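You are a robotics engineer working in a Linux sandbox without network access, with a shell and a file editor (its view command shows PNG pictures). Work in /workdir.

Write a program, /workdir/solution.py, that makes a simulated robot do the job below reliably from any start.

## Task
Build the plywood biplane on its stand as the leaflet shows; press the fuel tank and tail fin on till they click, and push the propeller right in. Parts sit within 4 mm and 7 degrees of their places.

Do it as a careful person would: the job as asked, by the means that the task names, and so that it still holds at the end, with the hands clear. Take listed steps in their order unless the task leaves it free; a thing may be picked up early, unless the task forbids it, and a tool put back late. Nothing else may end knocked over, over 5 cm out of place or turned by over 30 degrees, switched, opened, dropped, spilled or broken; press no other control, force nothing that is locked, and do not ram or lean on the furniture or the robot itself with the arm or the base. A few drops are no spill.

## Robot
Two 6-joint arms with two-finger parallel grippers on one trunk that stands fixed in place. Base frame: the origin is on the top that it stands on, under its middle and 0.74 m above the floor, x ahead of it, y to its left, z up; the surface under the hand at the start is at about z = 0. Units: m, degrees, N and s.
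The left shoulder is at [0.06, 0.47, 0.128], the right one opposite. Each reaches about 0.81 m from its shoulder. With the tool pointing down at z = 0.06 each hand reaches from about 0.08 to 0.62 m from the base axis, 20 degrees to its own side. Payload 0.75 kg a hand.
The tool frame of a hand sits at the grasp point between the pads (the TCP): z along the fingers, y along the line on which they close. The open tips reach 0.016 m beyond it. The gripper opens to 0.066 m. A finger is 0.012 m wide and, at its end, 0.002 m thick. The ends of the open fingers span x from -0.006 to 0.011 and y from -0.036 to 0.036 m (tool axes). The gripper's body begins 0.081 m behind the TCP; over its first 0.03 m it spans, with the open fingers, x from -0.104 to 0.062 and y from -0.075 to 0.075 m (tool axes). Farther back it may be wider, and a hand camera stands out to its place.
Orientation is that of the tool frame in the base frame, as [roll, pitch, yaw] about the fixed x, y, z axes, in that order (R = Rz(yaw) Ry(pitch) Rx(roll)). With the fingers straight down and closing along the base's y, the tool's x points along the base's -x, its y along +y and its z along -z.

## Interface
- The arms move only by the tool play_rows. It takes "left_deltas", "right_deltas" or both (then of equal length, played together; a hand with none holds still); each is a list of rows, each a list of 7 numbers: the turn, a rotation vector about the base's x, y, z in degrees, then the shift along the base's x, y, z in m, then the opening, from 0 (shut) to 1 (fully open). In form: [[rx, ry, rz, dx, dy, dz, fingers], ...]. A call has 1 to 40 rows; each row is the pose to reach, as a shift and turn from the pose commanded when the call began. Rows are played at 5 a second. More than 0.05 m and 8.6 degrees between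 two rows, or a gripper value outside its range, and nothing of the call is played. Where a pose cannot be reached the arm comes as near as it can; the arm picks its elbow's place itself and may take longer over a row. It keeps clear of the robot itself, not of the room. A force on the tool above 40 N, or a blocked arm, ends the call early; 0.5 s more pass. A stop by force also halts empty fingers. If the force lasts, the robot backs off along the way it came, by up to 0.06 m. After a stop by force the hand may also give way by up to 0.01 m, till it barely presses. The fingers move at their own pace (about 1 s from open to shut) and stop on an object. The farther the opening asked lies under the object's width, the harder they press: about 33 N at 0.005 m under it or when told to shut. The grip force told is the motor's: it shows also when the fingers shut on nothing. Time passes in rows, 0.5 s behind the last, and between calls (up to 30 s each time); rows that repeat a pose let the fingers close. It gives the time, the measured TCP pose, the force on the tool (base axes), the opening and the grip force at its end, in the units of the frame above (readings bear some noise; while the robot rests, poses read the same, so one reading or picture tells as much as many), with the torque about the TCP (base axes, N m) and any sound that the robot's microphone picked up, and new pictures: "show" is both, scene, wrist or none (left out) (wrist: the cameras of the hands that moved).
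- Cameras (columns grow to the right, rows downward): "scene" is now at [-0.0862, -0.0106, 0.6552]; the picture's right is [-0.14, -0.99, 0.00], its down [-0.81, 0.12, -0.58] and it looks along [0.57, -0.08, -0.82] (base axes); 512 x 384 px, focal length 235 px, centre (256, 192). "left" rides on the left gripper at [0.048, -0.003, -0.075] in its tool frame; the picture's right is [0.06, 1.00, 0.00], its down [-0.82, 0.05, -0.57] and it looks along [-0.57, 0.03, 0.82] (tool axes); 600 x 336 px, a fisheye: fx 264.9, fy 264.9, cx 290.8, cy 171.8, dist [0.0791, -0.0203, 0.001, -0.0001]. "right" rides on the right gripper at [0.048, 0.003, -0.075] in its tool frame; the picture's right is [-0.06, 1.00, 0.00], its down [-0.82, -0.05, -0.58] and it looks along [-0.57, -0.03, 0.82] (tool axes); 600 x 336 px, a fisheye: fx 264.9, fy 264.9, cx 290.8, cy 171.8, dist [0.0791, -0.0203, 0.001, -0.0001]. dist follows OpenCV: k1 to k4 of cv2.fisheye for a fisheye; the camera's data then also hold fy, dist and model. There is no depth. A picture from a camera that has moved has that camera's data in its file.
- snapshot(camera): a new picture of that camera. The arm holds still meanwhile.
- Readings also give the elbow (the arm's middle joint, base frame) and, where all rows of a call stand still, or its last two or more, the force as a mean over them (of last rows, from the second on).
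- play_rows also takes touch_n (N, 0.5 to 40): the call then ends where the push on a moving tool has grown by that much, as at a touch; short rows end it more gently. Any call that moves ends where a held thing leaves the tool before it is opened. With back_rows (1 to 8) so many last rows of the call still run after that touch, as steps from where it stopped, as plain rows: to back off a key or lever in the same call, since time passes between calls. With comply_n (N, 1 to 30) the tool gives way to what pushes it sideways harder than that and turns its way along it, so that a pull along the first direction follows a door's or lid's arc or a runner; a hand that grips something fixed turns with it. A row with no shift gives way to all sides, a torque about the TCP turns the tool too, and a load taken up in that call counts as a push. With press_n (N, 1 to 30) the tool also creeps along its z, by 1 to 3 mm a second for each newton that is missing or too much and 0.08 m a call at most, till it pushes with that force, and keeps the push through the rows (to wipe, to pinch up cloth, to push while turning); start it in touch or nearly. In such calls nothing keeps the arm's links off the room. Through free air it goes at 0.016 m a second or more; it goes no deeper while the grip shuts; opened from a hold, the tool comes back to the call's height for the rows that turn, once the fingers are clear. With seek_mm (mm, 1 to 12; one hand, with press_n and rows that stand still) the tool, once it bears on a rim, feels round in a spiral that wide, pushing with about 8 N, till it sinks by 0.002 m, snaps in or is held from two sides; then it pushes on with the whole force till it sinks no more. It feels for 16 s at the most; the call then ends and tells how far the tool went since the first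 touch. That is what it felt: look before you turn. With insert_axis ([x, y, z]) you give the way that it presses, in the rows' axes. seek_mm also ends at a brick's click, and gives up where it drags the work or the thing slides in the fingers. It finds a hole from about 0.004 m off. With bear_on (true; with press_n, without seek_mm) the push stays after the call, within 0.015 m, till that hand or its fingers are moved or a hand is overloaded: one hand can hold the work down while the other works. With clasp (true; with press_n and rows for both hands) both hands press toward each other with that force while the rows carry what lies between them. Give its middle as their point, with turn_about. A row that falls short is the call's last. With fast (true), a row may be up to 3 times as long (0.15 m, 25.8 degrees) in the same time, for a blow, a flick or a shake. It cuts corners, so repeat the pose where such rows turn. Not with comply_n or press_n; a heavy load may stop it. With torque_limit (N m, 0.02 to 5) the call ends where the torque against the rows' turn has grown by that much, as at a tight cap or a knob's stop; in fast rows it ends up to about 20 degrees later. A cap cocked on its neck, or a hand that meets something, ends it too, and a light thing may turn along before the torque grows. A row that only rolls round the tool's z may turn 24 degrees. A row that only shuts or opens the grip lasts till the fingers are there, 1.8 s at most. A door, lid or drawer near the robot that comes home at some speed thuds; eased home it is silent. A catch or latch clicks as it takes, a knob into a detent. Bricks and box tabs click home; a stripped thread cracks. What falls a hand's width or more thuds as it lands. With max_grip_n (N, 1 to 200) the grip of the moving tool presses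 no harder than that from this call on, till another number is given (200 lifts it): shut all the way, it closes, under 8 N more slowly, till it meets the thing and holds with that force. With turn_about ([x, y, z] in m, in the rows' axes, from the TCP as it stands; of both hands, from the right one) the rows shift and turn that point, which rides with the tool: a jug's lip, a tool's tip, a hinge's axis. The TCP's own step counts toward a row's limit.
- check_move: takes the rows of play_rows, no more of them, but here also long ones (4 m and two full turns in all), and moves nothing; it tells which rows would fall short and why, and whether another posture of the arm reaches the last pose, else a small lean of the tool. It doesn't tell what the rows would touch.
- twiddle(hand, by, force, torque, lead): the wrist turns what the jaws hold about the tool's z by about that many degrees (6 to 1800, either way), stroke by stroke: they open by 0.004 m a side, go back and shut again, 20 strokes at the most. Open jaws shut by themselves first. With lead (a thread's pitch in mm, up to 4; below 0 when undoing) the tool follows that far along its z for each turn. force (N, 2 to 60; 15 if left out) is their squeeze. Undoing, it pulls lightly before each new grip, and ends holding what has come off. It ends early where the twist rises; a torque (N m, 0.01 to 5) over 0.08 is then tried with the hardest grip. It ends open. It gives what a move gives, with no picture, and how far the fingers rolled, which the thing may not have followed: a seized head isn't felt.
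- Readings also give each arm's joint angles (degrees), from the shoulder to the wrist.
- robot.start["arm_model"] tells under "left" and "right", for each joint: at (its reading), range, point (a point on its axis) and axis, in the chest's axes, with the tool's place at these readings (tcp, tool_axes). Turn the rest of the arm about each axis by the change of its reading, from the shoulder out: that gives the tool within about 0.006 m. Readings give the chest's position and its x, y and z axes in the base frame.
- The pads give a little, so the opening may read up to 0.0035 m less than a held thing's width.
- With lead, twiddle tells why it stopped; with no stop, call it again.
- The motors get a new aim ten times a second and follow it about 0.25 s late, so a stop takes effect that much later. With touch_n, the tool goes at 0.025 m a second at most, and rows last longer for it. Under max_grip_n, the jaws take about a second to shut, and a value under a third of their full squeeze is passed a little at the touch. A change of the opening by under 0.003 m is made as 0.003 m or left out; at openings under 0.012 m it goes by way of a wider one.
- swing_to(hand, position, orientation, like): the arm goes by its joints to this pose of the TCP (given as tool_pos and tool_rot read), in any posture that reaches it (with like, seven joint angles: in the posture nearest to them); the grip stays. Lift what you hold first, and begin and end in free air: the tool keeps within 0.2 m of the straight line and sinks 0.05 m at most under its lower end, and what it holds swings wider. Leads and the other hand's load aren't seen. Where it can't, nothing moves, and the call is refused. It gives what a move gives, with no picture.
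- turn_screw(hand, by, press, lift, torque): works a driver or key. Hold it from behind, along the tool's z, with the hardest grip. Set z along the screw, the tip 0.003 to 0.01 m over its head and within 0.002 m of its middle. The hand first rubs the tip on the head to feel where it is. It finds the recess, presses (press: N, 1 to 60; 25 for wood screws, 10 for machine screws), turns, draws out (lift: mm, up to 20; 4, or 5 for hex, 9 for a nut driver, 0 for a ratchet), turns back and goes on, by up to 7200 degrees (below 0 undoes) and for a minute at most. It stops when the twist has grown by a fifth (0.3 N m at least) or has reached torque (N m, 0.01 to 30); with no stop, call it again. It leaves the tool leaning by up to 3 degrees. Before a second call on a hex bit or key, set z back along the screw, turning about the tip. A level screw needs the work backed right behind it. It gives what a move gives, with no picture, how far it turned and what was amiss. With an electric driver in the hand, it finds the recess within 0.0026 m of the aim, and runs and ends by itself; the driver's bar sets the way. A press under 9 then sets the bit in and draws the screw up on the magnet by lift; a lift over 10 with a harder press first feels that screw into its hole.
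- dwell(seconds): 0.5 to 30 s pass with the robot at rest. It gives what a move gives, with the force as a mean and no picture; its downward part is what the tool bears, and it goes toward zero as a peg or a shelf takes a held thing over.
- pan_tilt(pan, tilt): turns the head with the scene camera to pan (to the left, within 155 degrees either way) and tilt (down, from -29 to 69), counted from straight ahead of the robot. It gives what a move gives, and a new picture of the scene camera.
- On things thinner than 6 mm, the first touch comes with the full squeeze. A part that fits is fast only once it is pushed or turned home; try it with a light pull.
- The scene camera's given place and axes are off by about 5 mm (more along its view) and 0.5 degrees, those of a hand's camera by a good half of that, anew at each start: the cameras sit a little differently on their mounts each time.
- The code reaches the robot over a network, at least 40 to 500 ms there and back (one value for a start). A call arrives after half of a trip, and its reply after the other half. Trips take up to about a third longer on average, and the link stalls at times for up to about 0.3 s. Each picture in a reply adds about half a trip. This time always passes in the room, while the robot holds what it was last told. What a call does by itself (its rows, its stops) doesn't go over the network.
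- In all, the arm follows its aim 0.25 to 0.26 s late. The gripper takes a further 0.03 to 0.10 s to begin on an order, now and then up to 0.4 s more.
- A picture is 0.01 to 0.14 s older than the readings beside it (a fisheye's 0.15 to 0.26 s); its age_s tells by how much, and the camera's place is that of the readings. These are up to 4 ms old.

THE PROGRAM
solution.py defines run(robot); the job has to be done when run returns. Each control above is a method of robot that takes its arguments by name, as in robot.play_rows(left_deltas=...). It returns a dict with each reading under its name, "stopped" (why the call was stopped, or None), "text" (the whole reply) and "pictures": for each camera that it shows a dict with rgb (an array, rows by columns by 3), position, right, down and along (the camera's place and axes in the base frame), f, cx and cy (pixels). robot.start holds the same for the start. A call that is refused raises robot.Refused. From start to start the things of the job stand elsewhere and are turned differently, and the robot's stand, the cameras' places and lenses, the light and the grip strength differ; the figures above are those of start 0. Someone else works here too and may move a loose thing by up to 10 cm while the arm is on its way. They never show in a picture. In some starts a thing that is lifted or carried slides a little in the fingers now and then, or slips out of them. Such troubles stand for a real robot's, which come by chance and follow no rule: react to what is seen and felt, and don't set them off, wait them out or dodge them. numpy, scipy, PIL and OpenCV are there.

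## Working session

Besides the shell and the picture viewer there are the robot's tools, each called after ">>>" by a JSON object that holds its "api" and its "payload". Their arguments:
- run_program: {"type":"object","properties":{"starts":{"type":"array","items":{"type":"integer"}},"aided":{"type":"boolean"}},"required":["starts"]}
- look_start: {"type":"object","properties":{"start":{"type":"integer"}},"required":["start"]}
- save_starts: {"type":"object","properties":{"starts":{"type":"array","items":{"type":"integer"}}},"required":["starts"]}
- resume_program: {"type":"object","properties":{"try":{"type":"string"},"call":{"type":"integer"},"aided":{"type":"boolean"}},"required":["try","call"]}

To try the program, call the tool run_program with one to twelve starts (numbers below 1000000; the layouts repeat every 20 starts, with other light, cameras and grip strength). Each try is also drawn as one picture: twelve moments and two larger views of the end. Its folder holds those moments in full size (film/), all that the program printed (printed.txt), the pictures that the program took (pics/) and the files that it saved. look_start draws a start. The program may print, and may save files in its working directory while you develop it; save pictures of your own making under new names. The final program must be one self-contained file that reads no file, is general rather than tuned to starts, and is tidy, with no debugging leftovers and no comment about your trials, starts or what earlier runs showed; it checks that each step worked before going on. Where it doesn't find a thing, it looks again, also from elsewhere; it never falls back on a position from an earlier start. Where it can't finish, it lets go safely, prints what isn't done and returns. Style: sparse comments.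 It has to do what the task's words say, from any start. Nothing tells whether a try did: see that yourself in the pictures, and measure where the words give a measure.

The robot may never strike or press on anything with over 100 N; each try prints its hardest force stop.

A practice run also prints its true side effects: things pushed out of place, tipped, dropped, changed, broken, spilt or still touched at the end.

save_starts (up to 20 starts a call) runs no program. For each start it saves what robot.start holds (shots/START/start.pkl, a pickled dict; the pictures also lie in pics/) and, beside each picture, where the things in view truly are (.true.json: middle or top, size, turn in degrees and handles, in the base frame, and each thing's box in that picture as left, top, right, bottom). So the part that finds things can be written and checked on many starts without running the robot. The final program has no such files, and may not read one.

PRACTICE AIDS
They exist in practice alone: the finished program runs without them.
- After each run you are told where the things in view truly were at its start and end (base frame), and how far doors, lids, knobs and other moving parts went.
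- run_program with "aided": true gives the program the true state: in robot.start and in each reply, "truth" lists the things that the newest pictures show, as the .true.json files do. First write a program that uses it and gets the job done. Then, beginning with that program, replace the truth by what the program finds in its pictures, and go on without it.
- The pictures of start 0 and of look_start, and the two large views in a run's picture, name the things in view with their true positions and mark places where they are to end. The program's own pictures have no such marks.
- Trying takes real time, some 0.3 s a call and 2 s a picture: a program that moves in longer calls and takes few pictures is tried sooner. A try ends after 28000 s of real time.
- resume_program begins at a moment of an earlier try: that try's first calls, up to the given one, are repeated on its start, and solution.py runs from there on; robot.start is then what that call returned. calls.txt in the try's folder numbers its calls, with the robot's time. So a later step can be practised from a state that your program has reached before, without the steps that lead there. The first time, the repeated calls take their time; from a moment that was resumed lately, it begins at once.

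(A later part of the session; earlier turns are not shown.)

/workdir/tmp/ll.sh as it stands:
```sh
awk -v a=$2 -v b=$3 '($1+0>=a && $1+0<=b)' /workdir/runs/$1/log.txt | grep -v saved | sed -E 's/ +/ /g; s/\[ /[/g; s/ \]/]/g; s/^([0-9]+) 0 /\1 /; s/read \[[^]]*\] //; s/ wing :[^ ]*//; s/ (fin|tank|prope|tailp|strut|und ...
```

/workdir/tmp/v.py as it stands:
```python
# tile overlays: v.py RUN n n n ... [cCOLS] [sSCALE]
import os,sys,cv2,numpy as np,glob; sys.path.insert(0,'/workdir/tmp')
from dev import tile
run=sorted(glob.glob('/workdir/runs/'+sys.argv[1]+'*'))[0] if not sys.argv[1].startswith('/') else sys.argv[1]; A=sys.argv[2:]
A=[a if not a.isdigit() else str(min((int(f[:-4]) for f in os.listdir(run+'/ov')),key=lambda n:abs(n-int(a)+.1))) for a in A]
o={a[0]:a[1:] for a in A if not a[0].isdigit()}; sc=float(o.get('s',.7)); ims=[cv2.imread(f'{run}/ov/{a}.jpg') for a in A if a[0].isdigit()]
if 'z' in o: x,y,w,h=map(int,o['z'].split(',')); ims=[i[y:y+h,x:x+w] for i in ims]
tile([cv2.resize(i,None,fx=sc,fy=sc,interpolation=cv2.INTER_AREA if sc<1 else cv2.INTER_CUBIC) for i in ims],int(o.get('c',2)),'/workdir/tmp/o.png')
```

View /workdir/tmp/o.png

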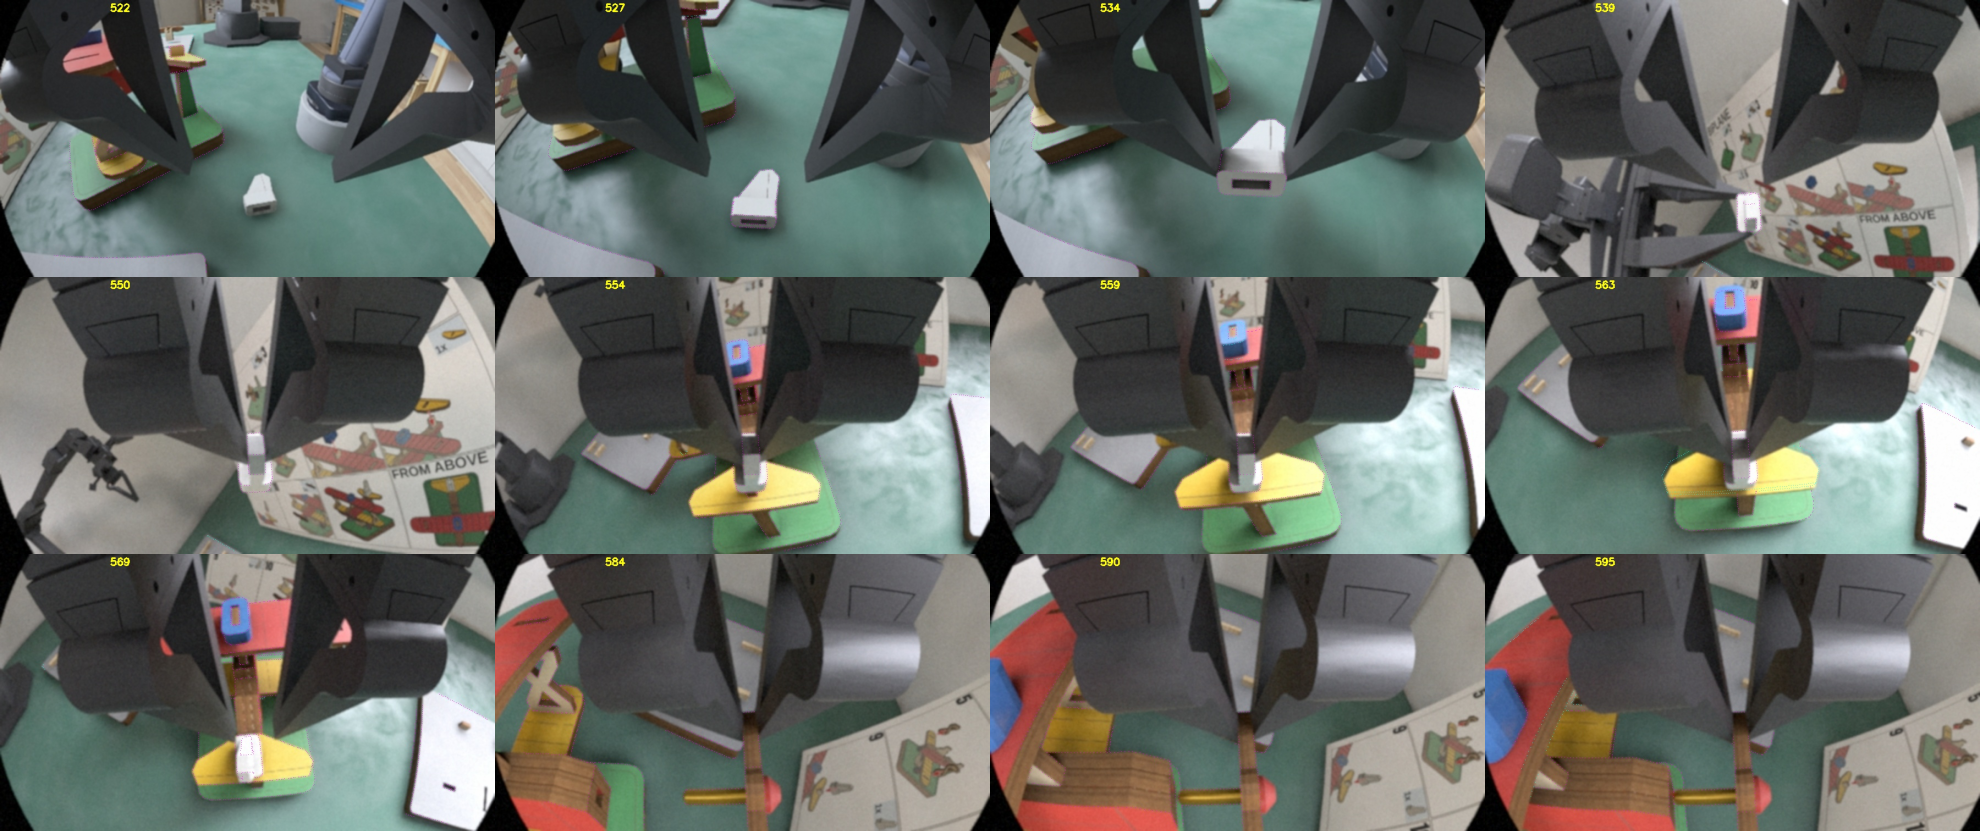

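```bash
cd /workdir; W=200 bash tmp/ll.sh 040_start200 483 556 | grep ' look ' | cut -c1-165 ; sed -n 494,522p runs/040_start200/calls.txt | tr '\n' ';'; python3 tmp/v.py 040_start200 490 494 497 499 507 510 512 520 522 c3 s0.7
```

```text
484 1023 look stand:0.82/32 fusel:0.97/64 lower:0.72/24 fusel:0.86/21 upper:0.76/62
486 look stand:0.84/128 fusel:0.90/91 lower:0.83/107 fusel:0.73/66 upper:0.57/183 *fin:0.12/55
488 1032 look stand:0.90/31 fusel:0.98/62 lower:0.77/25 fusel:0.81/20 upper:0.76/51
489 1033 look stand:0.89/31 fusel:0.97/64 lower:0.78/25 fusel:0.80/22 upper:0.76/51
492 look stand:0.81/142 fusel:0.97/17 lower:0.74/91 fusel:0.80/17
494 look stand:0.79/155 fusel:0.94/20 lower:0.82/60 fusel:0.78/17 *fin:0.75/70
497 look *stand:0.67/138 fusel:0.97/25 fusel:0.81/12 *fin:0.78/82
499 look *stand:0.60/112 fusel:0.96/28 fusel:0.85/15 *fin:0.72/93
507 look stand:0.80/147 fusel:0.97/21 lower:0.79/52 fusel:0.80/21 *fin:0.80/77
510 look *stand:0.71/130 lower:0.75/17 *fin:0.80/99
512 look *stand:0.65/108 *fin:0.79/120
522 look stand:0.85/150 lower:0.94/43 fusel:0.80/22
524 look stand:0.90/144 fusel:0.99/39 lower:0.84/50 fusel:0.86/52 *fin:0.75/112
527 look *stand:0.74/123 fusel:1.00/12 lower:0.96/12 *fin:0.82/99
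529 look *stand:0.78/93 *fin:0.80/119
534 look *stand:0.69/68 lower:0.92/23 *fin:0.70/131
536 look fusel:0.98/128 *fin:0.72/127
539 look *fin:0.90/45
541 look *fin:0.91/68
550 look *fin:0.87/75
552 look *stand:0.92/83 fusel:0.96/68 lower:0.93/42 *fusel:0.75/49 upper:0.67/14 *fin:0.82/75
554 look *stand:0.89/112 fusel:0.99/71 lower:0.99/22 *fusel:0.65/40 upper:0.66/20 *fin:0.72/71
556 look *stand:0.86/135 fusel:0.99/67 *fusel:0.63/40 upper:0.69/22 *fin:0.71/71
494 1045.2 s snapshot;495 1047.9 s play_rows;496 1054.1 s play_rows;497 1054.2 s snapshot;498 1057.1 s play_rows;499 1057.2 s snapshot;500 1061.2 s play_rows;501 1062.4 s play_rows;502 1064.0 s dwell;503 1064.8 s swing_to;504 1067.4 s play_rows;505 1074.0 s play_rows;506 1075.4 s play_rows;507 1075.5 s snapshot;508 1078.2 s play_rows;509 1080.6 s play_rows;510 1080.7 s snapshot;511 1083.5 s play_rows;512 1083.6 s snapshot;513 1087.5 s play_rows;514 1090.4 s play_rows;515 1091.8 s play_rows;516 1093.0 s play_rows;517 1097.4 s play_rows;518 1098.8 s play_rows;519 1101.4 s play_rows;520 1103.8 s play_rows;521 1105.5 s play_rows;522 1105.5 s snapshot;
```

View /workdir/tmp/o.png

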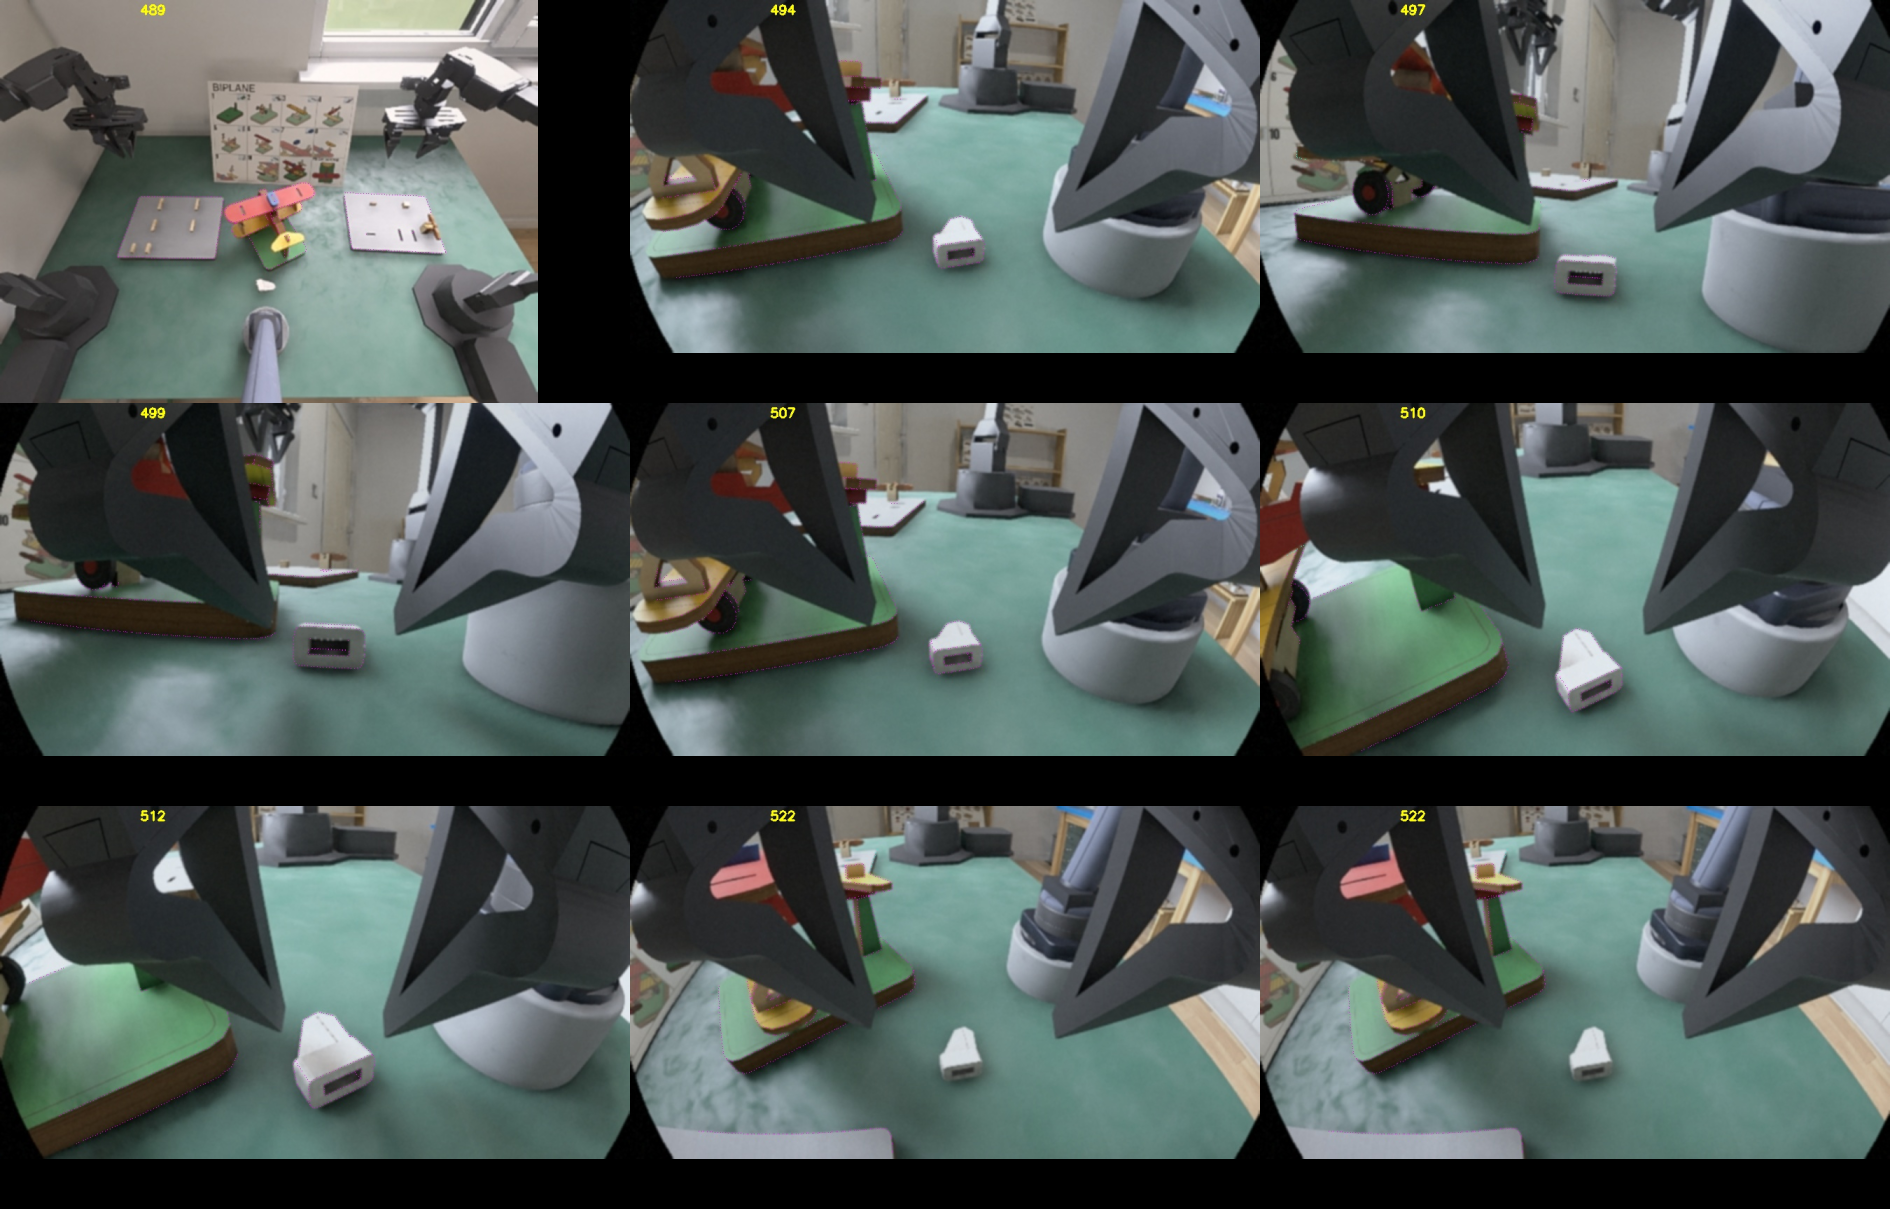

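```bash
cd /workdir; W=200 bash tmp/ll.sh 040_start200 557 612 | grep ' look ' | cut -c1-165 ; python3 tmp/v.py 040_start200 569 584 586 592 601 607 c2 s1.05
```

```text
559 look *stand:0.84/120 fusel:0.98/60 *fusel:0.59/51 upper:0.56/24 *fin:0.78/72
561 look *stand:0.79/121 fusel:0.95/86 *fusel:0.67/64 upper:0.66/24 *fin:0.77/72
563 look *stand:0.80/86 fusel:0.89/73 *fusel:0.75/48 upper:0.60/28 *fin:0.79/61
569 look *stand:0.90/70 fusel:0.93/96 lower:0.68/26 *fusel:0.57/105 upper:0.58/52 *fin:0.74/64
572 look fusel:0.87/110 *prope:0.97/110
575 look fusel:0.86/72 *prope:0.92/68
577 look fusel:0.83/79 *prope:0.90/86
582 look fusel:0.95/63 *prope:0.93/111
584 look *stand:0.91/37 lower:0.90/66 *fusel:0.82/76 upper:0.91/56 *prope:0.96/111
586 look *stand:1.00/27 lower:0.97/49 *fusel:0.83/102 upper:0.92/54 *prope:0.97/108
588 look *stand:1.00/18 lower:0.80/46 *fusel:0.80/137 upper:0.90/60 *prope:0.97/110
590 look *stand:0.94/16 lower:0.75/31 *fusel:0.77/143 upper:0.98/58 *prope:0.98/113
592 look *stand:0.98/16 lower:0.75/31 *fusel:0.80/140 upper:0.98/59 *prope:0.97/113
595 look *stand:1.00/21 lower:0.83/23 *fusel:0.72/97 upper:0.22/68 *prope:0.94/112
597 look *stand:0.97/24 lower:0.70/20 *fusel:0.63/75 upper:0.23/71 *prope:0.97/108
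599 look *stand:0.95/26 lower:0.91/20 *fusel:0.65/73 upper:0.20/69 *prope:0.96/105
601 look *stand:0.99/27 lower:0.99/14 *fusel:0.60/75 upper:0.16/67 *prope:0.97/108
603 look *stand:0.99/42 lower:0.81/36 *fusel:0.75/136 upper:0.26/82 *prope:0.97/109
605 look *stand:0.94/51 lower:0.85/31 *fusel:0.76/176 upper:0.82/43 *prope:0.96/109
607 look *stand:0.99/48 lower:0.83/33 *fusel:0.73/187 upper:0.87/45 *prope:0.96/108
610 look *stand:1.00/32 lower:0.69/29 *fusel:0.36/126 upper:0.09/61 *prope:0.95/93
```

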